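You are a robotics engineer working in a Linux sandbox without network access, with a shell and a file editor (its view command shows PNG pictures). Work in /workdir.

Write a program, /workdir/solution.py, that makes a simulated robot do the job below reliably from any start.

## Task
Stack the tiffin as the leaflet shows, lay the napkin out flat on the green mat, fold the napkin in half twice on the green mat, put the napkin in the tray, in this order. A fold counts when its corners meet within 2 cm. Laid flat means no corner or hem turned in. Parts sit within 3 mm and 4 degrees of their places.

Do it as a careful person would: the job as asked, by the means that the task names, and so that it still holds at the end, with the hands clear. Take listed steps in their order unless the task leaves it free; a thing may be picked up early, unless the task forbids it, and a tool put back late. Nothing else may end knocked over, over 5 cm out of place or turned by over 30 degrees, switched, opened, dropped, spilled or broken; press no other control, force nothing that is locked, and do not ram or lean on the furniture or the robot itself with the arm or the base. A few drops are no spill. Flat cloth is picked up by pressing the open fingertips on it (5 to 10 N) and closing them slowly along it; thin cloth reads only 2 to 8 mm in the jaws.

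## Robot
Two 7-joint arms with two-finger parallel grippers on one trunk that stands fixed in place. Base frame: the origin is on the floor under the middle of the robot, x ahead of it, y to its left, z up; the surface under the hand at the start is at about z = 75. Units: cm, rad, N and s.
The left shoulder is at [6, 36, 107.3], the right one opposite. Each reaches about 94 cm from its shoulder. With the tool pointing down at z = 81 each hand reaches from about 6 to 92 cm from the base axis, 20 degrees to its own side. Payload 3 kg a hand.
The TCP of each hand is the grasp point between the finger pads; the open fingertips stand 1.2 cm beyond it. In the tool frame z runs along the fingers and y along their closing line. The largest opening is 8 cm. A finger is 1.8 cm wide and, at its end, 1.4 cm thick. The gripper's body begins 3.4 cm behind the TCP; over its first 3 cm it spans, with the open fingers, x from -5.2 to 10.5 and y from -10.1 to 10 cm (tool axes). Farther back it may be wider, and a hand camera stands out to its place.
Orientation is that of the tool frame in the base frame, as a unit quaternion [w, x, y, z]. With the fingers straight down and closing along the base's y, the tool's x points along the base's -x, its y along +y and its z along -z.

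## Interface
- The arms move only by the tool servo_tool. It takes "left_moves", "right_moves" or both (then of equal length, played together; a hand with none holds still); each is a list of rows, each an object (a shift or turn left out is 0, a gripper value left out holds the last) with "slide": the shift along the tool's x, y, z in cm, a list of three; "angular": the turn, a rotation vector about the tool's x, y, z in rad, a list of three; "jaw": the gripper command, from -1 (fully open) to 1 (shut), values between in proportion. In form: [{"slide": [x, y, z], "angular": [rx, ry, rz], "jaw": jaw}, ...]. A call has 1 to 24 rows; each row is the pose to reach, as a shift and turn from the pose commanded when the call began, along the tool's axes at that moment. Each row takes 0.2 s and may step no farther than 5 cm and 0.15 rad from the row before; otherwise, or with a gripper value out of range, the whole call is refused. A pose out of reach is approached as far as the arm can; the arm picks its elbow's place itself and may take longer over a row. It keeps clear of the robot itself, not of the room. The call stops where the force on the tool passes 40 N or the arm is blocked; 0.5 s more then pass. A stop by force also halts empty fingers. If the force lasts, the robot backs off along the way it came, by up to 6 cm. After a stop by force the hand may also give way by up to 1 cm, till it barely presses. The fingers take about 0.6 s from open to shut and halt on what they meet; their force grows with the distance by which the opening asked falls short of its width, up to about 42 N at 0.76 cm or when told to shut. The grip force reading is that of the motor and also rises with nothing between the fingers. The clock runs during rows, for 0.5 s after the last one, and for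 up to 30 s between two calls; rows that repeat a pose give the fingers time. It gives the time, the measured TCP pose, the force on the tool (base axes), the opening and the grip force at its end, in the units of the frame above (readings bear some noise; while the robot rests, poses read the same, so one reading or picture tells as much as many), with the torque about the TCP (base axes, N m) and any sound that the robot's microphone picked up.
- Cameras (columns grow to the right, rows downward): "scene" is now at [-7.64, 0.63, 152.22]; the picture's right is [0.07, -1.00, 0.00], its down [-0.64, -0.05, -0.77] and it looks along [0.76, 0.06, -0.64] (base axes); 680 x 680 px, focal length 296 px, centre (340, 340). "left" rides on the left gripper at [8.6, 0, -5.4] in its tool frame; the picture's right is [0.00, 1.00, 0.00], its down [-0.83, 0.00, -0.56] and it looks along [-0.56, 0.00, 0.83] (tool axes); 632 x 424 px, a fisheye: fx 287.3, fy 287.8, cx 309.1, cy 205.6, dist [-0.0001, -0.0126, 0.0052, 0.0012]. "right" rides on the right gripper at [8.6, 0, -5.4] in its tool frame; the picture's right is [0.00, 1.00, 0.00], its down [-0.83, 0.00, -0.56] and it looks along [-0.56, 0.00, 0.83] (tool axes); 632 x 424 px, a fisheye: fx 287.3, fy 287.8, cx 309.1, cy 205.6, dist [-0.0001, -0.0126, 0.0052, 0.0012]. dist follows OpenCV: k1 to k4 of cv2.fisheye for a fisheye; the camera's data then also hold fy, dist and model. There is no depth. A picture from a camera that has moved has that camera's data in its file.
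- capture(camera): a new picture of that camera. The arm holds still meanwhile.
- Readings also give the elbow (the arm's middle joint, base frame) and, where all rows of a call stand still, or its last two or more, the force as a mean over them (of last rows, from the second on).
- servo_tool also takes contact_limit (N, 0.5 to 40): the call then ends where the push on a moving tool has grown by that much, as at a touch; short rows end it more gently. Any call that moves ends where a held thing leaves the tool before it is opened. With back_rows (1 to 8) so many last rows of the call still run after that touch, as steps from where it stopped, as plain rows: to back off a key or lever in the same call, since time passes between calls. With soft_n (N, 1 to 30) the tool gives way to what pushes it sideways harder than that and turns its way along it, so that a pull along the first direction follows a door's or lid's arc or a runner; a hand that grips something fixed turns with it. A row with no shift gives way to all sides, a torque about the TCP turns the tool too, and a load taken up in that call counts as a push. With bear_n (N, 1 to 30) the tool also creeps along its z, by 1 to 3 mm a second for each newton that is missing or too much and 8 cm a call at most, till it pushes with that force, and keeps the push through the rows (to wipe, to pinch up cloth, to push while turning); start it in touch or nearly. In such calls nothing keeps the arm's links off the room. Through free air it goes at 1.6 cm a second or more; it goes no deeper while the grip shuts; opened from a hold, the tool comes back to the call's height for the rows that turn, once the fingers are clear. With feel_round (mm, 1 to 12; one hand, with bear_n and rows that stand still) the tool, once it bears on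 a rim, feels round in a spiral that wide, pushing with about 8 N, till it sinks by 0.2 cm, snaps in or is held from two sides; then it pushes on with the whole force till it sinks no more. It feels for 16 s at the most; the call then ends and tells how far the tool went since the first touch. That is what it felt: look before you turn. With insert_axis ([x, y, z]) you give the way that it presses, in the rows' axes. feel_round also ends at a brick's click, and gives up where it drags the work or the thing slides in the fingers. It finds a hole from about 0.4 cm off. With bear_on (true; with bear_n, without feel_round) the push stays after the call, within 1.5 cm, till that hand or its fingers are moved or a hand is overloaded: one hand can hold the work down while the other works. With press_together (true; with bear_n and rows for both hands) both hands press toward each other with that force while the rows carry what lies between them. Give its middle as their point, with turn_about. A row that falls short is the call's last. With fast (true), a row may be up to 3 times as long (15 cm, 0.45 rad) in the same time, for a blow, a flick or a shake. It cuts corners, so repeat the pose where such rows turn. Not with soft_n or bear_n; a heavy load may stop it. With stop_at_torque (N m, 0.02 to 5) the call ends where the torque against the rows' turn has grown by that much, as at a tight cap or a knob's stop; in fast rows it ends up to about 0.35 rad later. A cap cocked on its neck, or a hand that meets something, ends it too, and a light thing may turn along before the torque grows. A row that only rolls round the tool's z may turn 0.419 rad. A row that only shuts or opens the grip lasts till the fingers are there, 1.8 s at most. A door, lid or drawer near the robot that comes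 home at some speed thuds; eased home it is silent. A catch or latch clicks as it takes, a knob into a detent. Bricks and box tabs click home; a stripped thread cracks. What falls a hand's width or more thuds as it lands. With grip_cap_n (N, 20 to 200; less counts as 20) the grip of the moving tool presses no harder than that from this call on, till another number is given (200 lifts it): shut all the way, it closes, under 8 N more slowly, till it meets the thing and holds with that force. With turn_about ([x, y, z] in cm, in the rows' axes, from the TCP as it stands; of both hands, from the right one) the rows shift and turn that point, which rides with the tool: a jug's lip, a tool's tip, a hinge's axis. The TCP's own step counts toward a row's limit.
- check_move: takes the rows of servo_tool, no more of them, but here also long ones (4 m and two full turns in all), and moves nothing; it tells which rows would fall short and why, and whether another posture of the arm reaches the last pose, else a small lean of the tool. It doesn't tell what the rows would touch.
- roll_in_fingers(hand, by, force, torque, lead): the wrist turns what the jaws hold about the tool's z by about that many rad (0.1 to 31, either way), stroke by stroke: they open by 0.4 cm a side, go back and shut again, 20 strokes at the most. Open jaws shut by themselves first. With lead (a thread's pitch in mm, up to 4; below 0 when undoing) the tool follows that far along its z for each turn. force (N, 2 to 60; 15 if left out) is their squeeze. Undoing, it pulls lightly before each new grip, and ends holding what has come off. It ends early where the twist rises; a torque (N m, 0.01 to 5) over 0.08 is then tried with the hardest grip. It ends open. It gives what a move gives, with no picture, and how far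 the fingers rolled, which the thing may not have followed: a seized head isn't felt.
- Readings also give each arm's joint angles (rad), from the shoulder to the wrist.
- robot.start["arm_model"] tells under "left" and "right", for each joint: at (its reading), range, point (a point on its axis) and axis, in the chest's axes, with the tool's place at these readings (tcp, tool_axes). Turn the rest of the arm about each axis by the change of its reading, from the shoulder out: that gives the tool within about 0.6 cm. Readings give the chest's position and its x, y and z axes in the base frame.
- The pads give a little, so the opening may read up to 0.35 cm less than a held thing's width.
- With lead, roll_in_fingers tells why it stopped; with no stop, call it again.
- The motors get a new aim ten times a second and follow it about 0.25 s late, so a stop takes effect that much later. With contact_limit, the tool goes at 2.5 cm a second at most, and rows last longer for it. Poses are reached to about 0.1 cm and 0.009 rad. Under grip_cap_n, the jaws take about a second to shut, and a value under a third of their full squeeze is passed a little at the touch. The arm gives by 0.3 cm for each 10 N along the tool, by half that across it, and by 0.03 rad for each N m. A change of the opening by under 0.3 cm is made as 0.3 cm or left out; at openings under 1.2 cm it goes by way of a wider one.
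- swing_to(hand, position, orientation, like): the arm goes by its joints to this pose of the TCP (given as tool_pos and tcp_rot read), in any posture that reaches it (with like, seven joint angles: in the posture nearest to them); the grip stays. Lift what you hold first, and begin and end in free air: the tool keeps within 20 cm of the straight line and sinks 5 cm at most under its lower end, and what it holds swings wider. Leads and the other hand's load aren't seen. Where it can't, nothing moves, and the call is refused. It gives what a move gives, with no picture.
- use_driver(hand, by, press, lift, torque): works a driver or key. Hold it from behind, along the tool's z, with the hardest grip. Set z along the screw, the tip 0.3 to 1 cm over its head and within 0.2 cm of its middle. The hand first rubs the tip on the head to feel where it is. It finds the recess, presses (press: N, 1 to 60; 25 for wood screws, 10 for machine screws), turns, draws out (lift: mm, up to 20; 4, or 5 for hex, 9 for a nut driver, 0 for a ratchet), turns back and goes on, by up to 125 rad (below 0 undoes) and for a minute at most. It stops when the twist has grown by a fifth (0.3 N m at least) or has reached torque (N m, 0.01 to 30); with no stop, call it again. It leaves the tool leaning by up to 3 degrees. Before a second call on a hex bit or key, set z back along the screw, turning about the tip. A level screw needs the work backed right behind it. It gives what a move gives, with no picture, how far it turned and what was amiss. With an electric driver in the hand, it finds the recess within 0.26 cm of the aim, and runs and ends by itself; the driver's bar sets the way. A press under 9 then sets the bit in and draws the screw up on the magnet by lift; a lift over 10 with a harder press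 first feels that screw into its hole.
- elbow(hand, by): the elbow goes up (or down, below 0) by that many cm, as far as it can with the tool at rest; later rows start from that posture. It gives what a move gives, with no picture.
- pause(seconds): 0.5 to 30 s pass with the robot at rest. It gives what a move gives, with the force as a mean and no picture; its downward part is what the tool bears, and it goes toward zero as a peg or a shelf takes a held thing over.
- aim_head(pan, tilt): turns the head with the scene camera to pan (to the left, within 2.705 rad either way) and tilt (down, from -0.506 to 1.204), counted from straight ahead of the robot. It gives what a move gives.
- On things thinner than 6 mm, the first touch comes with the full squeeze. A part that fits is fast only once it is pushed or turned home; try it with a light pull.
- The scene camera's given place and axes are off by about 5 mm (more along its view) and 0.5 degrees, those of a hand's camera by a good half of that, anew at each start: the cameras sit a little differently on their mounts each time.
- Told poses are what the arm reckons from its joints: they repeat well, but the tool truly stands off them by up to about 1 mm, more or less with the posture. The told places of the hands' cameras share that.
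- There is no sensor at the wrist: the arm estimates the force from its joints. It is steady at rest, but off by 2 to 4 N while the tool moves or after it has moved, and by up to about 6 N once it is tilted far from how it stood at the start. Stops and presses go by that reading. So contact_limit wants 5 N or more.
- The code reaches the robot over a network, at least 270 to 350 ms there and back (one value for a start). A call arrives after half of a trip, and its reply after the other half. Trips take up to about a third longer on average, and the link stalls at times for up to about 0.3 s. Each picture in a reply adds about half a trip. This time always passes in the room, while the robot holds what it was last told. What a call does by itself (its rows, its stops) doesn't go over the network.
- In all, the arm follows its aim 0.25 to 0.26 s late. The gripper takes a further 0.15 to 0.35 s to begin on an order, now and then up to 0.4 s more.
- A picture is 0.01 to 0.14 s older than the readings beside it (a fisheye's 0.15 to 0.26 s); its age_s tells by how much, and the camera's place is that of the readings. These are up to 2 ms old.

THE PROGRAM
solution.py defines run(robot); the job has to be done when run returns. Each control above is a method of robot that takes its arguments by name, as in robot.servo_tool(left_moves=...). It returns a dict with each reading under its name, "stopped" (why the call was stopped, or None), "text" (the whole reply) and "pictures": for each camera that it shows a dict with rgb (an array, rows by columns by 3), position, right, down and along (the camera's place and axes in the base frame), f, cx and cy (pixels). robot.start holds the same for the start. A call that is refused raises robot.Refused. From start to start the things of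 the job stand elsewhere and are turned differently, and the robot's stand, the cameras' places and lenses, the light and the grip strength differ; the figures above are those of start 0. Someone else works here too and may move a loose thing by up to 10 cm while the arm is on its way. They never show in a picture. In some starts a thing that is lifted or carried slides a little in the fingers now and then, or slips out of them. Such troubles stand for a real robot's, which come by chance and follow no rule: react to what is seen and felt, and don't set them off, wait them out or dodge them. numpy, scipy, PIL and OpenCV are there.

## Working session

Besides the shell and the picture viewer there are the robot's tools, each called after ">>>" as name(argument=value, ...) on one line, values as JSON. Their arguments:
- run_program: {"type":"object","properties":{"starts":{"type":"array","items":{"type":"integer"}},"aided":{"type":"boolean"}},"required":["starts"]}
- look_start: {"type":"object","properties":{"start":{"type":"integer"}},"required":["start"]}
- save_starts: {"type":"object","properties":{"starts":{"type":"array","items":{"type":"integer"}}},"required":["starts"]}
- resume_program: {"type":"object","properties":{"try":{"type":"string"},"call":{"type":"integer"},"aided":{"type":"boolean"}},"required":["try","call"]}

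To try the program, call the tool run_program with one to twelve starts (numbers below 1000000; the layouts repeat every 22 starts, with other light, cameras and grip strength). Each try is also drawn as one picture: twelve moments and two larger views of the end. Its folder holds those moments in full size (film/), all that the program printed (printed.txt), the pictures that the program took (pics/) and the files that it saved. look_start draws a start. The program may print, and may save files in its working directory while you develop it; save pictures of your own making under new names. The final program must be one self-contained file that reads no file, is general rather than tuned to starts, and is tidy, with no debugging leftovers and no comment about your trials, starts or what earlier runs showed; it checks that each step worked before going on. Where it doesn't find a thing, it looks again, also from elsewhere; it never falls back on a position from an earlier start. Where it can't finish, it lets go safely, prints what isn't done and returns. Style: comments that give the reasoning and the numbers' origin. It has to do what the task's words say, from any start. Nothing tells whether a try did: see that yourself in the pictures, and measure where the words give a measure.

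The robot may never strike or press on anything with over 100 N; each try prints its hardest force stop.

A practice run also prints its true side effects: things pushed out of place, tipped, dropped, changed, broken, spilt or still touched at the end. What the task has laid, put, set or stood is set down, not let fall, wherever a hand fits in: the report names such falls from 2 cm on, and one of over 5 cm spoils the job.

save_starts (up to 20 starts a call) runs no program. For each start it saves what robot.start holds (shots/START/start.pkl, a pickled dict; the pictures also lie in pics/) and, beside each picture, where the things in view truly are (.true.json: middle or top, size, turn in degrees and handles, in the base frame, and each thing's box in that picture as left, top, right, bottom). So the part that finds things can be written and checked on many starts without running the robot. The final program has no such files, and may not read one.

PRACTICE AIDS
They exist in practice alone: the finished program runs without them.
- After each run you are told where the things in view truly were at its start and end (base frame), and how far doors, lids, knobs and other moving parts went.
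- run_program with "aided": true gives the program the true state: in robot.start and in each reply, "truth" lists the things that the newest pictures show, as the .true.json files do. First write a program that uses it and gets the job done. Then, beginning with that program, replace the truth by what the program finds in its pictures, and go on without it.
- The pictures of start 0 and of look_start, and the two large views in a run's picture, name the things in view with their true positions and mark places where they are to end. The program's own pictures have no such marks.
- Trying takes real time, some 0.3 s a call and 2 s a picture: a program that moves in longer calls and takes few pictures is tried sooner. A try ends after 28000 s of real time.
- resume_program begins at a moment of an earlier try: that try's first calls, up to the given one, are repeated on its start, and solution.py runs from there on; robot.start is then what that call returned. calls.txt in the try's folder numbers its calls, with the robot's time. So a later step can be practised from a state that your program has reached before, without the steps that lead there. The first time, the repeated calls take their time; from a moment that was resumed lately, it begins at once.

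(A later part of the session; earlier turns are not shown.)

```bash
cd /workdir; cat dev/x6.py dev/x8.py dev/line.py dev/f2.py dev/z.py dev/ed.py dev/mk.sh; ls runs | tail -3; ls runs/073* | head -20
```

```text
print = log
VARIANT = 0
NPIC = [0]
def picture(self, hand):
    r = self.arms.robot.capture(camera=hand); NPIC[0] += 1
    t = truth(r, 'napkin')
    if t and self.mat is not None:
        c = np.array(t['own_corners'])
        log('  pic%d' % NPIC[0], hand[0], 't%d' % self.arms.reply['time_s'], ' '.join('%.1f,%.1f,%.1f' % (p[0], p[1], p[2] - 75.2) for p in c), 'open', t['lies_open'], 'top %.1f' % (t['top_z'] - 75.2), 'sides', np.round(np.linalg.norm(c - np.roll(c, -1, 0), axis=1), 1), 'max %.1f' % np.linalg.norm(c[:, None] - c, axis=-1).max())
    return Picture(r['pictures'][hand], self.arms.at[hand], self.arms.width(hand), self.mounts[hand])
Cell.picture = picture
def traced(cls, name):
    f = getattr(cls, name)
    def g(self, *a, **k):
        if cls is Napkin: log('>', name)
        r = f(self, *a, **k)
        if cls is not Napkin: log('   .', name, r, [round(self.arms.width(h), 2) for h in HANDS])
        return r
    setattr(cls, name, g)
for n in ('open_up', 'turn_over', 'fold_across', 'fold_along', 'put_in_tray'): traced(Napkin, n)
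for n in ('gather', 'lay'): traced(Fingers, n)
def fake_tiffin(cell):
    t = Tiffin(cell); t.axis = cell.mat[:2] + (-8.5, 24.5); t.bail = 0.0; t.count = 4; t.note_obstacles()
def main(robot):
    cell = Cell(robot)
    cell.survey()
    log('mat', cell.mat)
    fake_tiffin(cell)
    n = Napkin(cell)
    n.find_tray()
    flat = n.spread()
    strip = n.fold_across(flat)
    quarter = strip and n.fold_along(strip)
    quarter and n.put_in_tray(quarter)
import os, re
LIMIT = 720
m = re.search(r'start(\d+)', os.getcwd()); START = int(m[1]) if m else 0
ORDER = [120, 121, 123, 124, 125, 126, 127, 128, 130, 131, 155, 173]
IDX = ORDER.index(START) if START in ORDER else START
def peek(self, tag):
    log('   @', tag)
    self.cell.picture(min(HANDS, key=lambda h: self.arms.at[h][2] + 0.1 * abs(self.arms.at[h][1])))
def peeking(cls, name):
    f = getattr(cls, name)
    def g(self, *a, **k):
        r = f(self, *a, **k)
        if PEEK[0]: peek(self, name)
        return r
    setattr(cls, name, g)
PEEK = [False]
for n in ('gather', 'sweep'): peeking(Fingers, n)
def staged(name, on, margin):
    f = getattr(Napkin, name)
    def g(self, *a, **k):
        if self.arms.reply['time_s'] > LIMIT - margin: raise GiveUp('time')
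        PEEK[0] = on
        return f(self, *a, **k)
    setattr(Napkin, name, g)
traced(Napkin, 'unfold')
for a in (('open_up', False, 130), ('unfold', True, 30), ('turn_over', False, 90), ('smooth', False, 30), ('fold_across', False, 90), ('fold_along', False, 70), ('put_in_tray', False, 20)): staged(*a)
_note2 = Arms.note
STATE = {'flip': {h: False for h in HANDS}, 'prev': None, 'things': {}}
def note2(self, r):
    for h in HANDS:
        q = r[h + '_joint angles']; flip = abs(q[0]) > 1.5 and abs(q[2]) > 1.5 or q[5] < 0
        if flip != STATE['flip'][h]:
            log('   FLIP', h, flip, r['time_s'], 'from', STATE['prev'][h], 'to', r[h + '_tool_pos'], self.at[h][3:], q)
        STATE['flip'][h] = flip
        if 'meet the other' in r['text'] or 'leant' in r['text'] or 'passed its limit' in r['text'] and h + ' hand' in r['text']:
            log('   joints', h[0], r[h + '_tool_pos'], q, r[h + '_wrist_force'])
    for name in ('tiffin leaflet', 'tray'):
        t = truth(r, name)
        if t:
            if name in STATE['things'] and dist(t['centre'], STATE['things'][name][0]) > 0.15: log('   MOVED', name, STATE['things'][name], t['centre'], r['time_s'])
            STATE['things'][name] = t['centre'], r['time_s']
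    out = _note2(self, r)
    STATE['prev'] = {h: (self.at[h].copy(), r[h + '_joint angles']) for h in HANDS}
    return out
Arms.note = note2
Napkin.peek = lambda self, tag: peek(self, tag)
_fa = Napkin.fold_across
def main(robot):
    log('START', [(t['name'], t['centre']) for t in robot.start.get('truth', []) if t['name'] in ('tiffin leaflet', 'tray') and 'centre' in t])
    cell = Cell(robot)
    cell.survey()
    log('mat', cell.mat, 'mounts', [list(np.round(cell.mounts[h], 4)) for h in HANDS].__repr__().replace('np.float64', ''))
    fake_tiffin(cell)
    n = Napkin(cell)
    n.EASE = [-1.2, 0.0][IDX % 2]
    log('VARIANT', n.EASE)
    n.find_tray()
    _to = n.turn_over; count = [0]
    def to(sight):
        n.LIMITS = (1.25 + 0.35 * count[0], 1.5 + 0.35 * count[0]); count[0] += 1
        return _to(sight)
    n.turn_over = to
    for _ in range(3):
        flat = n.spread()
        strip = n.fold_across(flat)
        if not strip:
            log('STRIP REJECTED'); strip = Strip(n.look(CLOTH + 0.3), flat.stripes)
            if strip.lengths[1::2].max() > 15.5: n.fingers.put_down(); continue
        quarter = n.fold_along(strip)
        if not quarter:
            log('QUARTER REJECTED'); quarter = Quarter(n.look(CLOTH + 0.8), flat.stripes, 0.0)
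            if quarter.lengths.max() > 16.5: n.fingers.put_down(); continue
        log('TRAY', n.put_in_tray(quarter))
        log('DONE', cell.arms.reply['time_s'])
        n.fingers.put_down()
import sys,re
run=sys.argv[1]
for s in sys.argv[2:]:
    o=[]
    for l in open(f'/workdir/runs/{run}_start{s}/log.txt'):
        if l.startswith('> fold_across') and '-a' not in sys.argv: o.append('FOLD'); continue
        m=re.match(r'\s*pic(\d+) (\w) t(\d+).*open ([\d.]+)',l)
        if m:
            if m[4]!='0.26' : o.append('%s:%s'%(m[1],m[4][1:]))
            t=m[3]
        elif l.startswith('>'): o.append('|'+l.split()[1][:6].upper()+'@'+t)
        elif l.startswith('tight'): o.append('T%.0f'%float(l.split()[2]))
        elif l.startswith('second'): o.append('S%.1f'%float(re.search(r'\] ([-\d.]+)\)',l)[1]))
        elif l.startswith('drag'): o.append('D')
        elif l.startswith(('stroke','ease')): o.append(l[0]+l.split()[1])
        elif '!!' in l: o.append('!'+('40' if 'limit' in l else 'arm' if 'other arm' in l else 'str' if 'stretched' in l else 'j' if 'at its end' in l else '?'))
        elif 'False' in l and l.startswith('   .'): o.append(l.split()[1]+'X')
        elif l.startswith(('SWING','   MOVED','GIVEUP','CRASH','STRIP','QUARTER','TRAY')) or 'FLIP' in l and 'True' in l: o.append(' '.join(l.split()[:2]))
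    print('==',s,' '.join(o))
import sys,re,glob,numpy as np
np.set_printoptions(suppress=True,precision=1,linewidth=200)
def cs(l): return np.array([[float(v) for v in p.split(',')] for p in l.split()[3:7]])
def f(p): return ','.join('%.1f'%v for v in p)
for d in sorted(sum((glob.glob(f'/workdir/runs/{r}_start*') for r in sys.argv[1:]),[])):
    L=[re.sub(r' +',' ',l).strip() for l in open(d+'/log.txt')]
    last=None; names=None
    for l in L:
        if l.startswith('pic'): last=cs(l); pic=l.split()[0][3:]; top=l.split()[10]
        if l.startswith('square'): sq=l.split('] [')[1].split(']')[0]
        if l.startswith('> fold_across'):
            c=last; o=np.argsort(c[:,0]); n=sorted(o[:2],key=lambda i:c[i,1]); fa=sorted(o[2:],key=lambda i:c[i,1]); names=[n[0],fa[0],fa[1],n[1]]; flat=c[names]
            u=(flat[1]+flat[2]-flat[0]-flat[3])[:2]/2; v=(flat[2]+flat[3]-flat[0]-flat[1])[:2]/2
            print('==',d.split('_start')[-1],'flat p'+pic,'z(NR,FR,FL,NL)',flat[:,2],'shear %.1f'%(u@v/np.linalg.norm(v)),'gaps(NL,NR,FR,FL)',sq)
        if names is None: continue
        c=last[names]
        if l.startswith('strip'): print('  strip p'+pic,'top-bot R',f(c[1]-c[0]),'L',f(c[2]-c[3]),'| Q',l[l.index('] [')+2:].rsplit('[',1)[0])
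        if l.startswith('drag'): print('    ',l)
        sp='xy %.1f 3d %.1f top %s | '%(np.linalg.norm(c[:,None,:2]-c[:,:2],axis=-1).max(),np.linalg.norm(c[:,None]-c,axis=-1).max(),top)+' '.join(f(p) for p in c-[*c[0,:2],0])
        if l.startswith('quarter'): print('  quart p'+pic,sp,'| Q',l[l.index('] [')+2:])
        if l.startswith('laid'): print('  tray  p'+pic,sp,'| Q',l[l.index('] [')+2:l.rindex('(')])
        if l.startswith(('STRIP','QUARTER','TRAY')): print('    ',l)
# usage: z.py RUN cols half px start:pic ...   (circles: where the true corners appear)
import sys; sys.path.insert(0,'/workdir/dev')
from off import *
ims=[]
for a in sys.argv[5:]:
    s,ns=a.split(':')
    for n in ns.split(','):
        P,C=shot('%s_start%s'%(sys.argv[1],s),int(n)); S=Sight(P,C[:,:2].mean(0))
        ims.append(zoom(P,C,S.centre if S.found else C[:,:2].mean(0),float(sys.argv[3]),float(sys.argv[4]),s+':'+n))
sheet('/workdir/v/a.png',ims,int(sys.argv[2]))
def sub(f, a, b):
    f = '/workdir/' + f
    s = open(f).read(); assert s.count(a) == 1, (f, a, s.count(a)); open(f, 'w').write(s.replace(a, b))
def block(f, start, end, text):
    f = '/workdir/' + f
    s = open(f).read(); a = s.index(start); b = s.index(end, a + 1) if end else len(s)
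    open(f, 'w').write(s[:a] + text + s[b:])
G, H, F, D = 'src/g_cloth.py', 'src/h_napkin.py', 'src/f_sight.py', 'src/d_cell.py'
#!/bin/bash
cd /workdir; cat src/[a-y]_*.py dev/dbg.py $(for x in "$@"; do echo dev/$x.py; done) > solution.py; python3 -c "import ast;ast.parse(open('solution.py').read())"
073_start131
073_start155
073_start173
runs/073_start120:
calls.txt
film
film.png
log.txt
pics
printed.txt
solution.py

runs/073_start121:
calls.txt
film
film.png
log.txt
pics
printed.txt
solution.py

runs/073_start123:
calls.txt
```

```bash
cd /workdir; python3 dev/line.py 073 120 121 123 124 125 126 127 128 130 131 155 173; echo; python3 dev/line.py 072 $(ls -d runs/072_start* | sed 's/.*start//'); diff /tmp/src_1200/g_cloth.py src/g_cloth.py
```

```text
== 120 |OPEN_U@54 12:.37 S0.9 T30 13:.47 S0.9 T25 14:.54 |TURN_O@190 |OPEN_U@190 15:.27 16:.3 17:.3 |OPEN_U@239 18:.29 S0.9 T21 19:.33 20:.38 21:.38 |OPEN_U@344 22:.36 S0.7 T25 23:.43 S0.8 T20 24:.74 |TURN_O@479 !40 !arm T23 25:.95 e28 s14 26:.94 |TURN_O@602 T23 27:.95 GIVEUP time
== 121 |OPEN_U@55 12:.38 S0.7 !40 T25 13:.41 14:.46 |OPEN_U@155 15:.39 S0.6 T20 16:.74 17:.75 18:.75 |TURN_O@261 T22 19:.94 s14 s32 e41 20:.96 FOLD 21:.49 D 22:.51 D 23:.54 STRIP REJECTED 24:.54 |FOLD_A@514 25:.37 D 26:.38 QUARTER REJECTED 27:.38 28:.38 GIVEUP time
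== 123 |OPEN_U@57 12:.36 S0.9 T30 13:.43 S0.6 T20 14:.68 |TURN_O@201 |OPEN_U@201 gatherX 15:.68 |TURN_O@230 |OPEN_U@230 16:.35 S0.4 T28 17:.38 S0.8 !arm T21 18:.79 |TURN_O@373 T21 19:.96 s0 20:.94 |TURN_O@476 T23 21:.95 e28 s0 s14 s8 22:.93 s31 e42 s38 23:.94 GIVEUP time
== 124 |OPEN_U@56 12:.32 S0.9 T30 13:.45 S0.9 gatherX 14:.46 |OPEN_U@179 15:.22 S0.0 T21 16:.41 17:.48 |OPEN_U@278 18:.42 S0.0 T23 19:.81 20:.82 |TURN_O@381 !40 T23 21:.95 s0 s14 22:.95 |TURN_O@505 T23 23:.97 e42 24:.97 FOLD 25:.5 GIVEUP time
== 125 |OPEN_U@53 12:.29 S0.5 T28 13:.45 S0.9 gatherX 14:.47 |OPEN_U@172 15:.27 S0.0 T22 16:.44 17:.46 |OPEN_U@267 18:.22 S0.0 T23 19:.43 20:.46 |OPEN_U@365 21:.29 S0.0 T24 22:.45 23:.48 |OPEN_U@470 24:.41 S0.0 T29 25:.38 26:.47 27:.47 |OPEN_U@572 28:.37 S0.4 T21 !arm !arm layX 29:.35 GIVEUP time
== 126 |OPEN_U@55 12:.33 S0.7 gatherX 13:.35 14:.35 |OPEN_U@124 15:.43 S0.6 T30 16:.43 S0.9 !? T30 layX 17:.21 |OPEN_U@270 18:.35 S0.0 T21 19:.32 20:.33 21:.33 |OPEN_U@376 22:.4 S0.4 T22 23:.78 24:.81 |TURN_O@479 T22 25:.83 s42 s36 s31 s21 s14 26:.83 s33 e27 s31 s32 s43 s25 27:.83 s35 28:.82 GIVEUP time
== 127 |OPEN_U@55 12:.39 S0.5 T22 13:.67 14:.69 |TURN_O@158 !40 T23 MOVED tiffin 15:.94 e28 s14 16:.95 e29 17:.95 |TURN_O@303 !? T23 layX 18:.28 |OPEN_U@357 19:.42 S0.8 T30 20:.43 S0.6 T24 21:.82 |TURN_O@495 T21 22:.95 e28 s40 23:.94 |TURN_O@624 T23 MOVED tiffin 24:.96 GIVEUP time
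== 128 |OPEN_U@58 12:.29 S0.9 T25 13:.75 14:.77 |TURN_O@163 |OPEN_U@163 15:.34 S0.0 T25 16:.67 17:.71 |TURN_O@268 |OPEN_U@268 18:.43 S0.9 T22 19:.82 20:.85 |TURN_O@373 T23 21:.94 s14 e42 22:.95 FOLD 23:.49 D 24:.49 D 25:.5 |FOLD_A@608 26:.27 D 27:.27 GIVEUP time
== 130 |OPEN_U@55 12:.4 S0.8 T23 13:.72 14:.75 |TURN_O@154 T23 15:.97 e30 s14 16:.94 s33 |TURN_O@270 T22 17:.97 FOLD 18:.5 D 19:.5 D 20:.5 |FOLD_A@465 D QUARTER REJECTED |PUT_IN@569 25:.34 26:.34 27:.34 TRAY False 28:.34 GIVEUP time
== 131 |OPEN_U@54 12:.3 S0.9 T30 13:.35 S0.5 T23 14:.78 |TURN_O@193 |OPEN_U@193 15:.37 S0.3 T24 16:.38 17:.41 18:.41 |OPEN_U@291 19:.23 20:.24 21:.24 |OPEN_U@341 22:.21 23:.27 24:.27 |OPEN_U@393 25:.42 S0.4 T30 26:.33 S0.9 gatherX 27:.34 |OPEN_U@508 28:.3 S0.3 T24 29:.51 S0.9 T27 30:.35 31:.35 GIVEUP time
== 155 |OPEN_U@53 12:.31 S0.8 T27 13:.37 S0.7 T23 14:.93 |TURN_O@190 T23 15:.94 s31 s35 16:.93 FOLD 17:.5 |FOLD_A@372 18:.27 D 19:.27 |PUT_IN@467 20:.27 21:.32 22:.32 TRAY False 23:.32 |OPEN_U@524 24:.33 25:.36 26:.36 |OPEN_U@575 27:.44 S0.7 T24 28:.62 29:.66 GIVEUP time
== 173 |OPEN_U@58 FLIP left 12:.46 S0.9 T24 13:.64 14:.66 |TURN_O@161 T22 15:.96 e28 s14 16:.95 |TURN_O@286 !40 T23 17:.96 FOLD 18:.5 D 19:.51 D 20:.52 STRIP REJECTED 21:.52 |FOLD_A@495 22:.28 D 23:.27 QUARTER REJECTED 24:.27 |PUT_IN@598 25:.27 !40 26:.33 27:.33 TRAY False 28:.33 GIVEUP time

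== 110 |OPEN_U@54 12:.5 S0.9 T30 13:.43 S0.0 T20 14:.69 |TURN_O@194 D !40 15:.66 D 16:.61 17:.61 |OPEN_U@242 18:.4 S0.8 T30 19:.43 S0.9 T22 20:.77 |TURN_O@377 T23 21:.96 s28 22:.95 |TURN_O@477 T23 23:.96 s42 24:.96 GIVEUP time
== 112 |OPEN_U@54 12:.34 S0.9 T30 13:.37 S0.9 T23 14:.87 |TURN_O@196 !40 !40 T23 15:.96 FOLD 16:.5 |FOLD_A@355 17:.27 |PUT_IN@441 18:.27 19:.22 20:.09 21:.21 TRAY True
== 113 |OPEN_U@57 12:.39 S0.9 T30 13:.37 S0.9 T22 14:.96 |TURN_O@201 !40 !40 T23 15:.87 s4 s0 s14 s9 16:.84 s35 s39 s31 17:.92 FOLD 18:.49 |FOLD_A@524 QUARTER REJECTED |PUT_IN@619 22:.23 23:.11 24:.24 TRAY True
== 114 |OPEN_U@56 12:.41 S0.9 T30 13:.42 S0.9 T24 14:.71 |TURN_O@194 T22 15:.92 s43 16:.91 |TURN_O@304 T23 17:.98 FOLD 18:.5 |FOLD_A@470 |PUT_IN@557 21:.23 22:.12 23:.2 24:.28 25:.28 26:.28 TRAY False
== 115 |OPEN_U@54 12:.4 S0.9 T26 13:.45 S0.8 T23 14:.68 |TURN_O@191 D 15:.72 D 16:.69 17:.69 |OPEN_U@237 18:.41 S0.9 T30 19:.4 S0.9 T23 20:.82 |TURN_O@374 T23 21:.94 FOLD 22:.49 STRIP REJECTED 23:.49 |FOLD_A@528 QUARTER REJECTED |PUT_IN@616 27:.22 28:.1 29:.23 30:.25 TRAY False
== 116 |OPEN_U@54 12:.39 S0.9 T30 13:.36 S0.8 T23 14:.96 |TURN_O@191 T22 15:.95 s28 16:.96 FOLD 17:.51 |FOLD_A@367 18:.28 |PUT_IN@451 19:.28 TRAY False
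== 117 |OPEN_U@55 12:.42 S0.4 T24 13:.76 14:.79 |TURN_O@157 T23 15:.99 FOLD 16:.51 |FOLD_A@303 17:.27 |PUT_IN@382 18:.27 19:.22 20:.1 21:.17 23:.27 24:.27 TRAY True
== 118 |OPEN_U@54 12:.31 S0.6 T29 13:.4 S0.8 T21 14:.85 |TURN_O@192 T23 15:.94 FOLD 16:.49 |FOLD_A@346 |PUT_IN@433 19:.23 20:.11 21:.23 TRAY True
== 119 |OPEN_U@55 12:.43 S0.8 !40 !40 T27 13:.43 S0.9 T22 FLIP left SWING left 14:.46 |OPEN_U@210 !? 15:.44 16:.44 |OPEN_U@247 17:.33 S0.6 T30 18:.48 S0.7 T23 19:.62 |TURN_O@391 D 20:.57 21:.57 D 22:.57 23:.57 |OPEN_U@456 24:.41 S0.7 T30 25:.47 S0.8 T23 26:.67 GIVEUP time
== 122 |OPEN_U@54 12:.51 S0.9 T30 13:.44 S0.4 !arm T20 FLIP left SWING left 14:.62 |TURN_O@197 D 15:.59 D 16:.62 17:.62 |OPEN_U@258 18:.38 S0.8 T24 19:.64 20:.66 |TURN_O@360 T23 21:.96 FOLD 22:.52 STRIP REJECTED 23:.52 |FOLD_A@503 24:.28 |PUT_IN@583 25:.28 26:.25 27:.12 28:.25 29:.27 30:.27 31:.27 TRAY False
== 133 |OPEN_U@54 12:.48 13:.49 |OPEN_U@103 14:.4 S0.5 T25 15:.72 16:.77 |TURN_O@207 T20 !? !arm !? 17:.93 18:.93 s14 19:.94 |TURN_O@318 T23 20:.96 FOLD 21:.51 |FOLD_A@458 22:.27 |PUT_IN@537 23:.27 24:.23 25:.32 26:.31 27:.31 28:.32 29:.32 TRAY False
== 151 |OPEN_U@55 12:.31 S0.8 T23 13:.25 14:.25 15:.25 |OPEN_U@155 16:.33 S0.6 T22 17:.44 18:.48 |OPEN_U@263 19:.37 S0.7 !40 T30 20:.37 S0.8 T21 21:.49 |OPEN_U@409 22:.36 S0.7 T24 23:.31 24:.32 25:.32 GIVEUP time
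108,111c108,114
<     def press(self, poses, opening, force, aside=(0.0, 0.0)):
<         """Sets the fingertips down in {hand: pose} and bears on them. False if they don't get there."""
<         arms, hands = self.arms, list(poses)
<         if not self.approach({hand: shifted(p, z=p[2] + 5.0) for hand, p in poses.items()}, opening, aside):
---
>     def press(self, poses, opening, force, aside=(0.0, 0.0), slant=np.zeros(2)):
>         """Sets the fingertips down in {hand: pose} and bears on them. False if they don't get there.
> 
>         Over the last 1.5 of their way down they move sideways by `slant`, which rolls a fold that way.
>         """
>         arms, hands, low = self.arms, list(poses), 0.5 if slant.any() else 1.2
>         if not self.approach({hand: shifted(p, -slant, p[2] + 5.0) for hand, p in poses.items()}, opening, aside):
113,114c116,118
<         if arms.move({hand: [shifted(p, z=p[2] + 1.2)] for hand, p in poses.items()}, step=1.0, contact_limit=8):
<             arms.touch(hands, min(p[2] for p in poses.values()) - 0.7)
---
>         if arms.move({hand: [shifted(p, -slant, p[2] + 2.0), shifted(p, z=p[2] + low)] for hand, p in poses.items()},
>                      step=1.0, contact_limit=8):
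>             arms.touch(hands, min(p[2] for p in poses.values()) - 0.8)
160c164
<     def lay(self, poses_at, hang, run_up=5.0, landing=((3.0, 2.8, 0.9), (0.0, 1.3, 1.0))):
---
>     def lay(self, poses_at, hang, run_up):
168c172,173
<         path = [poses_at(*point) for point in ((hang + run_up - 1.0, hang + 1.0, 0.0), (0.57 * hang, 0.48 * hang, 0.6), *landing)]
---
>         path = [poses_at(*point) for point in ((hang + run_up - 1.0, hang + 1.0, 0.0), (0.57 * hang, 0.48 * hang, 0.6),
>                                                (3.0, 2.8, 0.9), (0.0, 1.3, 1.0))]
188c193
<     def open_on(self, poses_at, first, last):
---
>     def open_on(self, poses_at, first, last, slant=np.zeros(2)):
191c196
<         if not self.press(start, first, 6):
---
>         if not self.press(start, first, 6, slant=slant):
201c206
<     def stroke(self, pin, way, first, last, pitch=0.0, z=CLOTH):
---
>     def stroke(self, pin, way, first, last, pitch=0.0, z=CLOTH, slant=0.0):
208c213
<         return bool(plan) and self.open_on(lambda w: {plan[0]: by_pad(plan[1], pin, z, way, w, pitch)}, first, last)
---
>         return bool(plan) and self.open_on(lambda w: {plan[0]: by_pad(plan[1], pin, z, way, w, pitch)}, first, last, way * slant)
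217,222c222,223
<             arms, hand, p = self.arms, plan[0], poses(plan[1])[0]
<             if self.approach({hand: shifted(p, -slant, p[2] + 4.5)}, opening):
<                 arms.go(hand, shifted(p, -slant, p[2] + 2.0), shifted(p, z=p[2] + 0.5), step=0.8)
<                 arms.touch([hand], p[2] - 1.0)
<                 arms.jaws([hand], None, None, None, bear_n=8)
<                 arms.rise([hand], p[2] + 4.5, step=1.5)
---
>             self.press({plan[0]: poses(plan[1])[0]}, opening, 8, slant=slant)
>             self.arms.rise([plan[0]], z + 5.8, step=1.5)
```

```bash
cd /workdir; cat runs/073_start125/log.txt | cut -c1-260 | head -90
```

```text
START ((tray (60.7 -30.2 76.4)))
mat [66.57  2.51  0.   32.37 34.82] mounts [[(0.2435), (0.3459), (0.0147), (0.0041), (-0.0001), (0.0026)], [(0.1955), (0.2562), (-0.1148), (0.0014), (0.0057), (0.0005)]]
VARIANT -1.2
  pic10 r t50 83.0,-24.0,0.1 88.5,-30.8,-0.1 91.6,-40.3,-0.1 76.8,-33.1,-0.1 open 0.26 top 5.5 sides [ 8.7 10.  16.5 11. ] max 18.4
  pic11 r t53 83.0,-24.0,0.1 88.5,-30.8,-0.1 91.6,-40.3,-0.1 76.8,-33.1,-0.1 open 0.26 top 5.5 sides [ 8.7 10.  16.5 11. ] max 18.4
> open_up
tip right ([ 83.16 -24.27] [-0.79  0.61] 0.81) False
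   . gather True (8.0 0.21)
  pic12 l t82 45.8,-10.5,3.8 50.9,-2.8,2.4 65.0,1.5,0.1 54.3,-4.4,0.0 open 0.29 top 4.4 sides [ 9.3 14.9 12.2 11.1] max 22.9
tips 179.45 ((20.42 0.67) (23.69 0.5) (11.62 0.46) (5.13 0.33) (2.5 0.45))
second ([64.69  1.36] [0.69 0.72] 0.5) [62.79 -0.13 76.55  0.57  0.    0.  ] 4.5
   . gather True (0.21 0.21)
tight 21.48 28.24 (-1.5 -4.7 1.6) (2.2 4.8 1.2)
   . lay True (0.21 0.21)
  pic13 r t134 77.5,-12.0,3.9 63.1,-7.5,1.3 76.8,14.4,3.3 57.9,-3.8,0.1 open 0.45 top 4.3 sides [15.3 25.9 26.4 21.6] max 26.4
tips 285.16 ((23.53 0.86))
second ([58.2  -3.86] [-1.   -0.05] 0.86) [61.36 -3.77 76.55  0.74  0.    0.  ] 5.4
   . gather False (0.21 0.0)
  pic14 r t172 70.3,-16.2,2.3 60.5,-5.0,0.2 77.7,14.8,0.1 57.9,-3.8,0.1 open 0.47 top 4.4 sides [15.  26.2 27.2 17.7] max 31.9
> open_up
tip right ([58.2  -4.11] [-1.   -0.09] 0.67) False
   . gather True (4.49 0.23)
  pic15 l t203 58.5,-6.7,2.5 44.6,-11.8,3.6 66.3,-2.5,0.9 45.2,-11.3,2.3 open 0.27 top 3.7 sides [14.8 23.8 22.9 14.1] max 23.8
tips 174.81 ((22.91 0.0) (13.42 0.41) (13.34 0.11) (0.77 0.0))
second ([66.11 -2.74] [1.   0.07] 0.0) [63.88 -2.87 76.74  0.39 -0.23 -0.1 ] 3.0
   . gather True (0.21 0.23)
tight 20.79 22.37 (-0.1 -4.3 1.0) (1.7 2.2 1.5)
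   . lay True (0.21 0.23)
  pic16 r t250 52.7,-14.3,0.7 75.5,-13.5,0.1 75.5,12.3,3.3 74.6,-11.0,1.0 open 0.44 top 3.3 sides [22.8 26.  23.4 22.1] max 35.1
tips 276.18 ()
  pic17 r t267 52.7,-14.3,0.7 75.5,-13.6,0.1 78.3,12.4,1.1 74.7,-11.0,0.9 open 0.46 top 3.1 sides [22.8 26.2 23.7 22.2] max 37.0
> open_up
tip right ([ 75.2  -13.22] [ 0.77 -0.64] 0.83) False
   . gather True (4.51 0.78)
  pic18 l t300 53.4,1.9,1.4 44.9,-11.7,2.1 65.0,-0.4,0.1 46.6,-10.4,4.3 open 0.22 top 4.3 sides [16.1 23.1 21.4 14.4] max 23.1
tips 145.32 ((15.39 0.59) (22.8 0.0) (1.69 0.45) (9.08 0.0))
second ([64.57  0.12] [0.99 0.16] 0.0) [61.92 -0.13 76.55  0.54  0.    0.  ] 3.0
   . gather True (0.21 0.21)
tight 20.77 23.18 (-1.5 -4.6 -0.2) (1.8 3.9 1.6)
   . lay True (0.21 0.21)
  pic19 r t349 52.3,-14.8,1.0 73.6,-12.2,0.1 77.4,11.1,1.6 76.1,-10.9,1.3 open 0.43 top 4.4 sides [21.5 23.7 22.  24.1] max 36.1
tips 286.57 ((12.37 0.58))
  pic20 r t365 52.3,-14.8,1.0 73.6,-12.2,0.1 77.1,12.3,0.3 76.1,-10.9,1.3 open 0.46 top 2.8 sides [21.5 24.7 23.2 24.1] max 36.7
> open_up
tip right ([ 75.95 -12.54] [ 0.91 -0.41] 0.71) False
   . gather True (4.51 0.36)
  pic21 l t395 52.1,-5.8,0.1 44.4,-12.0,2.3 65.1,2.2,0.2 46.2,-10.9,3.7 open 0.29 top 4.2 sides [10.1 25.2 23.3  8.6] max 25.2
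tips 185.71 ((15.8 0.42) (23.81 0.0) (11.35 0.38) (4.2 0.0) (2.91 0.0))
second ([64.89  1.54] [0.8 0.6] 0.0) [63.1  -0.11 76.55  0.58  0.    0.  ] 3.0
   . gather True (0.94 0.36)
tight 21.42 24.07 (-2.2 -5.6 0.4) (1.5 2.9 1.5)
   . lay True (0.94 0.34)
  pic22 r t448 53.1,-16.1,0.2 72.8,-11.8,0.1 75.6,11.9,0.7 76.2,-10.9,0.3 open 0.45 top 3.9 sides [20.2 23.9 22.8 23.7] max 35.9
tips 291.38 ()
  pic23 r t470 53.1,-16.1,0.2 72.9,-11.8,0.1 75.3,12.8,2.4 76.2,-10.9,0.3 open 0.48 top 2.4 sides [20.3 24.8 23.8 23.7] max 36.5
> open_up
tip right ([ 53.34 -15.82] [-0.7  -0.71] 0.66) False
   . gather True (4.56 0.23)
  pic24 l t502 45.2,-11.4,3.7 63.7,-9.1,0.1 66.4,12.1,2.1 59.4,2.4,0.7 open 0.41 top 4.2 sides [19.  21.5 12.  20. ] max 31.7
tips 271.63 ((17.75 0.43) (24.38 0.0) (29.85 0.0) (1.66 0.0) (0.56 0.0))
second ([66.83 -0.76] [ 0.95 -0.31] 0.0) [64.55 -1.58 76.55  0.46  0.    0.  ] 4.5
   . gather True (0.21 0.25)
tight 22.18 28.51 (-0.9 -5.8 -0.3) (1.4 4.9 1.0)
   . lay True (0.21 0.23)
  pic25 r t552 75.8,-14.4,0.8 66.2,7.0,1.2 67.2,20.4,1.1 74.2,7.9,0.0 open 0.38 top 5.2 sides [23.5 13.4 14.4 22.4] max 35.8
tips 220.32 ((11.86 0.53))
  pic26 r t569 75.7,-14.5,0.8 66.2,7.1,1.2 67.4,20.4,1.0 81.2,7.2,0.0 open 0.47 top 3.8 sides [23.6 13.4 19.1 22.4] max 35.9
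  pic27 r t572 75.7,-14.5,0.8 66.2,7.1,1.2 67.4,20.4,1.0 81.2,7.2,0.0 open 0.47 top 3.8 sides [23.6 13.4 19.1 22.4] max 35.9
> open_up
tip right ([ 75.6  -14.39] [ 0.36 -0.93] 0.63) False
   . gather True (4.49 0.21)
  pic28 l t600 45.3,-11.3,2.7 60.1,1.4,0.3 68.8,9.9,1.2 56.2,6.9,0.1 open 0.37 top 3.8 sides [19.6 12.2 13.  21.4] max 31.7
tips 245.94 ((21.08 0.44) (21.91 0.38) (25.79 0.0) (12.33 0.49) (30.9 0.21) (0.98 0.0))
second ([65.74 -4.1 ] [ 0.78 -0.62] 0.38) [63.13 -3.02 76.74  0.34 -0.24 -0.08] 4.5
   . gather True (0.25 0.21)
tight 20.36 21.34 (-0.4 -3.5 0.8) (1.2 2.0 1.5)
   joints l (62.58 9.28 84.24) (0.64 0.51 -0.19 2.08 -0.04 0.35 2.06) (-1.4 0.9 0.4)
   joints r (63.2 -11.34 83.56) (1.1 0.65 -0.65 2.06 0.65 0.4 -1.56) (-0.7 2.0 0.5)
   !! 630.6 ['left hand out of reach, approached as far as the arm can: row 19 (row 19: the arm would meet the other arm; short by 1.0 cm and 0.0 rad)']
   joints l (62.87 9.3 84.02) (0.64 0.52 -0.2 2.08 -0.04 0.34 2.08) (-1.8 1.2 -0.4)
   joints r (64.13 -11.42 82.99) (1.08 0.69 -0.64 2.03 0.68 0.4 -1.59) (-0.5 0.8 0.4)
   !! 631.5 ['left hand out of reach, approached as far as the arm can: row 1 (row 1: the arm would meet the other arm; short by 0.7 cm and 0.0 rad)']
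   . lay False (0.25 0.21)
  pic29 r t652 62.9,-13.8,3.4 65.5,8.0,0.1 64.3,19.2,1.1 60.6,7.0,0.1 open 0.35 top 3.4 sides [22.2 11.3 12.8 21.2] max 33.1
GIVEUP time
```

```bash
cd /workdir; rm -f v/a.png; python3 dev/z.py 073 5 21 0.14 125:12,13,14,15,16,17,18,19,20,23 124:12,13,14,15,16 131:14,15,16,18,19
```

```text
(no output)
```

View /workdir/v/a.png

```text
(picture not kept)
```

```bash
cd /workdir; grep -n "def zoom" -A16 dev/off.py; rm -f v/a.png; python3 dev/z.py 073 5 21 7.5 125:12,13,14,15,16,17,18,19,20,23 124:12,13,14,15,16 131:14,15,16,18,19
```

```text
81:def zoom(P, C, c, half, px, label='', z=MAT + .15):
82-    pl = Plan(c, half, 1 / px); im = np.ascontiguousarray(np.clip(P.colours(pl.at(z)) * 1.15, 0, 255)[::-1, ::-1]).astype(np.uint8); n = im.shape[0] - 1
83-    uv = lambda p: (int(round(n - (p[1] - pl.origin[1]) * px)), int(round(n - (p[0] - pl.origin[0]) * px)))
84-    for k, p in enumerate(C if C is not None else []):
85-        q = P.position[:2] + (p[:2] - P.position[:2]) * (P.position[2] - z) / (P.position[2] - MAT - p[2])
86-        cv2.circle(im, uv(q), 3, [(0, 255, 255), (255, 255, 0), (0, 0, 255), (255, 0, 255)][k], 1)
87-    cv2.putText(im, label, (3, 12), 0, 0.4, (255, 255, 0), 1)
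88-    return im
```

View /workdir/v/a.png

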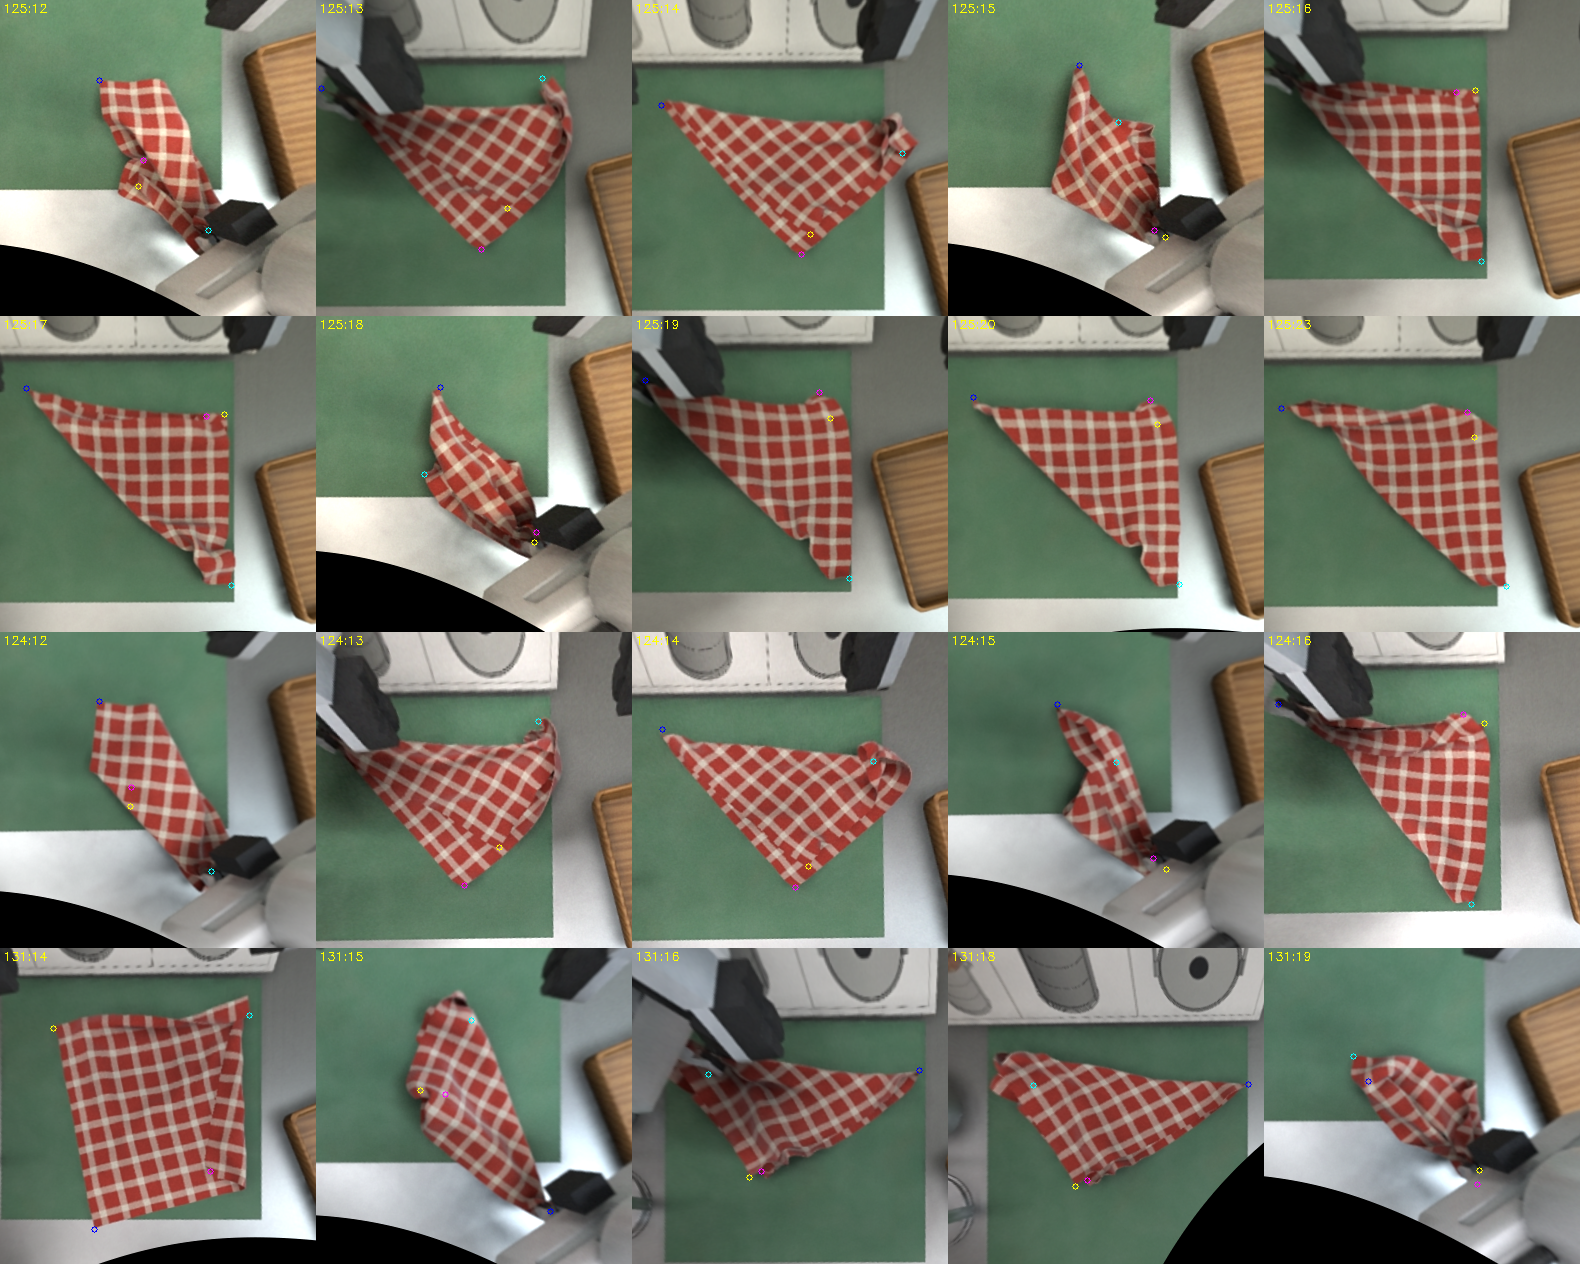

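```bash
cd /workdir; for s in 130 155 173; do echo == $s; sed -n '/> fold_along/,$p' runs/073_start$s/log.txt | cut -c1-330 | head -24; done; rm -f v/a.png; python3 dev/z.py 073 4 13 14 130:22,24,25,26 155:18,19,21,22 173:22,24,26,27
```

```text
== 130
> fold_along
fold_along left [ 0.    0.    0.    0.01 -0.15 -0.  ] 5.8
   . gather True (0.42 5.36)
  pic21 r t546 75.0,-3.0,0.9 76.4,0.0,1.2 75.5,-2.8,0.1 76.5,-0.4,0.1 open 0.26 top 2.8 sides [3.3 3.1 2.6 3.1] max 3.3
quarter [62.48 11.6  64.08 -1.74 76.59 -2.35 76.19 12.12] [13.43 12.53 14.47 13.72] [1.26 0.15 1.5  1.2 ] 0.35 S 0.93 2.87 [0.31 1.   0.01 2.23 0.02 2.87]
drag [ 0.08 -1.79]
  pic22 r t567 75.1,-4.3,0.3 76.4,-1.7,1.2 75.5,-2.8,0.1 76.4,-0.7,0.1 open 0.26 top 3.0 sides [3.  1.8 2.3 3.8] max 3.8
quarter [62.86 11.03 64.38 -2.54 76.58 -3.87 76.27 11.03] [13.65 12.28 14.9  13.41] [0.89 0.29 1.74 0.08] 0.47 S 0.94 3.74 [ 0.32  2.52  0.02  3.74 -0.02  2.72]
QUARTER REJECTED
  pic23 r t569 75.1,-4.3,0.3 76.4,-1.7,1.2 75.5,-2.8,0.1 76.4,-0.7,0.1 open 0.26 top 3.0 sides [3.  1.8 2.3 3.8] max 3.8
> put_in_tray
  pic24 r t572 75.1,-4.3,0.3 76.4,-1.7,1.2 75.5,-2.8,0.1 76.4,-0.7,0.1 open 0.26 top 3.0 sides [3.  1.8 2.3 3.8] max 3.8
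carry (right [ 0.    0.    0.   -0.11  0.   -0.  ] [72.7   1.03] [-0.11 -0.99])
   . gather True (7.03 0.27)
  pic25 r t628 56.7,-24.4,0.8 58.4,-23.2,0.6 68.8,-5.6,1.4 58.3,-22.2,0.4 open 0.34 top 4.5 sides [ 2.1 20.5 19.7  2.7] max 22.4
  pic26 r t630 56.7,-24.4,0.8 58.4,-23.2,0.6 68.8,-5.6,1.4 58.3,-22.2,0.4 open 0.34 top 4.5 sides [ 2.1 20.5 19.7  2.7] max 22.4
  pic27 r t633 56.7,-24.4,0.8 58.4,-23.2,0.6 68.8,-5.6,1.4 58.3,-22.2,0.4 open 0.34 top 4.5 sides [ 2.1 20.5 19.7  2.7] max 22.4
laid [ 57.12  -3.34  45.57 -17.16  57.66 -24.17  67.32  -4.76] [18.01 13.97 21.68 10.3 ] [1.48 1.65 1.   0.31] 2.18 S 0.98 [5.68 5.2 ] ([ 53.77 -17.98] -0.04)
TRAY False
DONE 633.9
  pic28 r t642 56.7,-24.4,0.8 58.4,-23.2,0.6 68.8,-5.6,1.4 58.3,-22.2,0.4 open 0.34 top 4.5 sides [ 2.1 20.5 19.7  2.7] max 22.4
GIVEUP time
== 155
> fold_along
fold_along right [ 0.    0.    0.   -0.02  0.   -0.  ] 5.8
   . gather True (5.4 0.42)
  pic18 r t446 76.5,-22.5,0.2 76.1,-22.3,0.1 75.9,-21.8,0.9 76.0,-22.5,0.3 open 0.27 top 1.7 sides [0.5 1.  0.9 0.5] max 1.2
quarter [ 64.3   -8.78  63.63 -21.81  76.19 -22.41  76.94  -9.02] [13.05 12.57 13.41 12.64] [0.24 0.12 0.23 0.19] 0.39 S 1.0 1.44 [ 0.25 -0.47 -0.05  0.17 -0.32  0.85]
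drag [ 0.39 -0.95]
  pic19 r t467 76.6,-22.6,0.1 76.1,-22.3,0.1 76.2,-22.4,1.1 76.0,-22.8,0.1 open 0.27 top 1.8 sides [0.6 1.  1.1 0.6] max 1.1
quarter [ 64.45  -8.9   63.71 -21.79  76.15 -22.51  76.98  -9.49] [12.92 12.46 13.05 12.54] [0.23 0.15 0.2  0.32] 0.37 S 1.0 0.71 [ 0.29 -0.37 -0.01  0.27 -0.02  0.24]
> put_in_tray
  pic20 r t470 76.6,-22.6,0.1 76.1,-22.3,0.1 76.2,-22.4,1.1 76.0,-22.8,0.1 open 0.27 top 1.8 sides [0.6 1.  1.1 0.6] max 1.1
carry (right [ 0.    0.    0.   -0.06  0.   -0.  ] [ 71.92 -17.76] [-0.06 -1.  ])
   . gather True (5.4 0.59)
  pic21 r t517 65.7,-45.1,0.4 70.8,-27.5,2.1 65.7,-44.9,1.3 65.6,-45.1,0.4 open 0.32 top 4.4 sides [18.4 18.1  0.9  0.1] max 18.4
  pic22 r t518 65.7,-45.1,0.4 70.8,-27.5,2.1 65.7,-44.9,1.3 65.6,-45.1,0.4 open 0.32 top 4.4 sides [18.4 18.1  0.9  0.1] max 18.4
laid [ 58.22 -26.98  51.27 -43.29  65.1  -45.03  69.06 -26.22] [17.72 13.94 19.22 10.87] [1.87 2.1  0.07 0.57] 2.3 S 0.95 [3.91 5.85] ([ 60.64 -39.43] -0.05)
TRAY False
DONE 518.9
  pic23 r t524 65.7,-45.1,0.4 70.8,-27.5,2.1 65.7,-44.9,1.3 65.6,-45.1,0.4 open 0.32 top 4.4 sides [18.4 18.1  0.9  0.1] max 18.4
> open_up
tip right ([ 66.   -45.02] [ 0.68 -0.73] 0.87) False
   . gather True (5.4 0.5)
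  pic24 l t555 48.0,-16.3,2.1 69.5,-9.3,0.1 47.5,-16.5,5.1 47.7,-16.5,2.7 open 0.33 top 5.1 sides [22.7 23.7  2.4  0.7] max 23.7
tips 206.8 ((13.76 0.56) (21.82 0.0) (8.4 0.32) (2.55 0.0) (1.93 0.0))
  pic25 r t572 47.6,-19.5,0.8 69.6,-9.3,0.1 45.5,-20.0,2.4 46.9,-19.6,0.6 open 0.36 top 3.1 sides [24.3 26.5  2.3  0.7] max 26.5
== 173
> fold_along
fold_along left [ 0.    0.    0.   -0.15  0.   -0.  ] 5.8
   . gather True (0.43 5.43)
  pic22 l t573 74.8,5.8,0.8 73.6,8.6,0.8 75.4,6.8,0.1 75.3,5.7,0.1 open 0.28 top 2.0 sides [3.  2.6 1.1 0.9] max 3.4
quarter [64.46 20.81 61.51  7.63 74.97  5.38 77.27 19.92] [13.51 13.65 14.72 12.84] [0.24 0.87 0.52 1.27] 0.28 S 0.86 2.97 [ 0.4  -0.31  0.1  -0.98 -1.1   1.74]
drag [ 1.27 -2.17]
  pic23 l t596 75.8,4.3,0.4 74.8,6.1,0.9 75.4,6.8,0.1 75.6,4.5,-0.1 open 0.27 top 2.2 sides [2.1 1.2 2.3 0.6] max 2.5
quarter [65.51 19.79 62.93  7.09 75.38  4.39 77.91 18.93] [12.95 12.75 14.76 12.44] [0.17 0.1  0.13 1.47] 0.28 S 0.97 1.35 [-0.01  0.68 -0.31  0.02 -0.79  1.09]
QUARTER REJECTED
  pic24 l t598 75.8,4.3,0.4 74.8,6.1,0.9 75.4,6.8,0.1 75.6,4.5,-0.1 open 0.27 top 2.2 sides [2.1 1.2 2.3 0.6] max 2.5
> put_in_tray
  pic25 r t607 75.8,4.3,0.4 74.8,6.1,0.9 75.4,6.8,0.1 75.6,4.5,-0.1 open 0.27 top 2.2 sides [2.1 1.2 2.3 0.6] max 2.5
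carry (right [ 0.    0.    0.   -0.21  0.   -0.  ] [72.03  9.71] [-0.21 -0.98])
   joints r (71.5 6.4 76.55) (0.46 1.17 0.18 1.03 -0.13 0.91 0.82) (2.0 -0.4 3.4)
   !! 620.6 ['stopped in row 9 (right hand): the force on the tool passed its limit at 44 N (the readings are from after the stop); the commanded pose is now the measured one']
   . gather True (7.97 0.41)
  pic26 r t660 55.9,-21.6,0.4 56.3,-19.9,1.4 68.1,-11.4,2.7 55.3,-21.0,0.4 open 0.33 top 4.6 sides [ 2.  14.6 16.2  0.8] max 16.2
  pic27 r t663 55.9,-21.6,0.4 56.3,-19.9,1.4 68.1,-11.4,2.7 55.3,-21.0,0.4 open 0.33 top 4.6 sides [ 2.  14.6 16.2  0.8] max 16.2
laid [ 55.74  -2.37  44.53 -13.03  54.79 -20.28  71.99  -6.79] [15.46 12.56 21.86 16.84] [1.26 1.55 0.13 3.57] 1.72 S 0.85 [4.97 0.81] ([ 54.91 -12.81] -0.54)
TRAY False
DONE 663.2
  pic28 r t671 55.9,-21.6,0.4 56.3,-19.9,1.4 68.1,-11.4,2.7 55.3,-21.0,0.4 open 0.33 top 4.6 sides [ 2.  14.6 16.2  0.8] max 16.2
GIVEUP time
```

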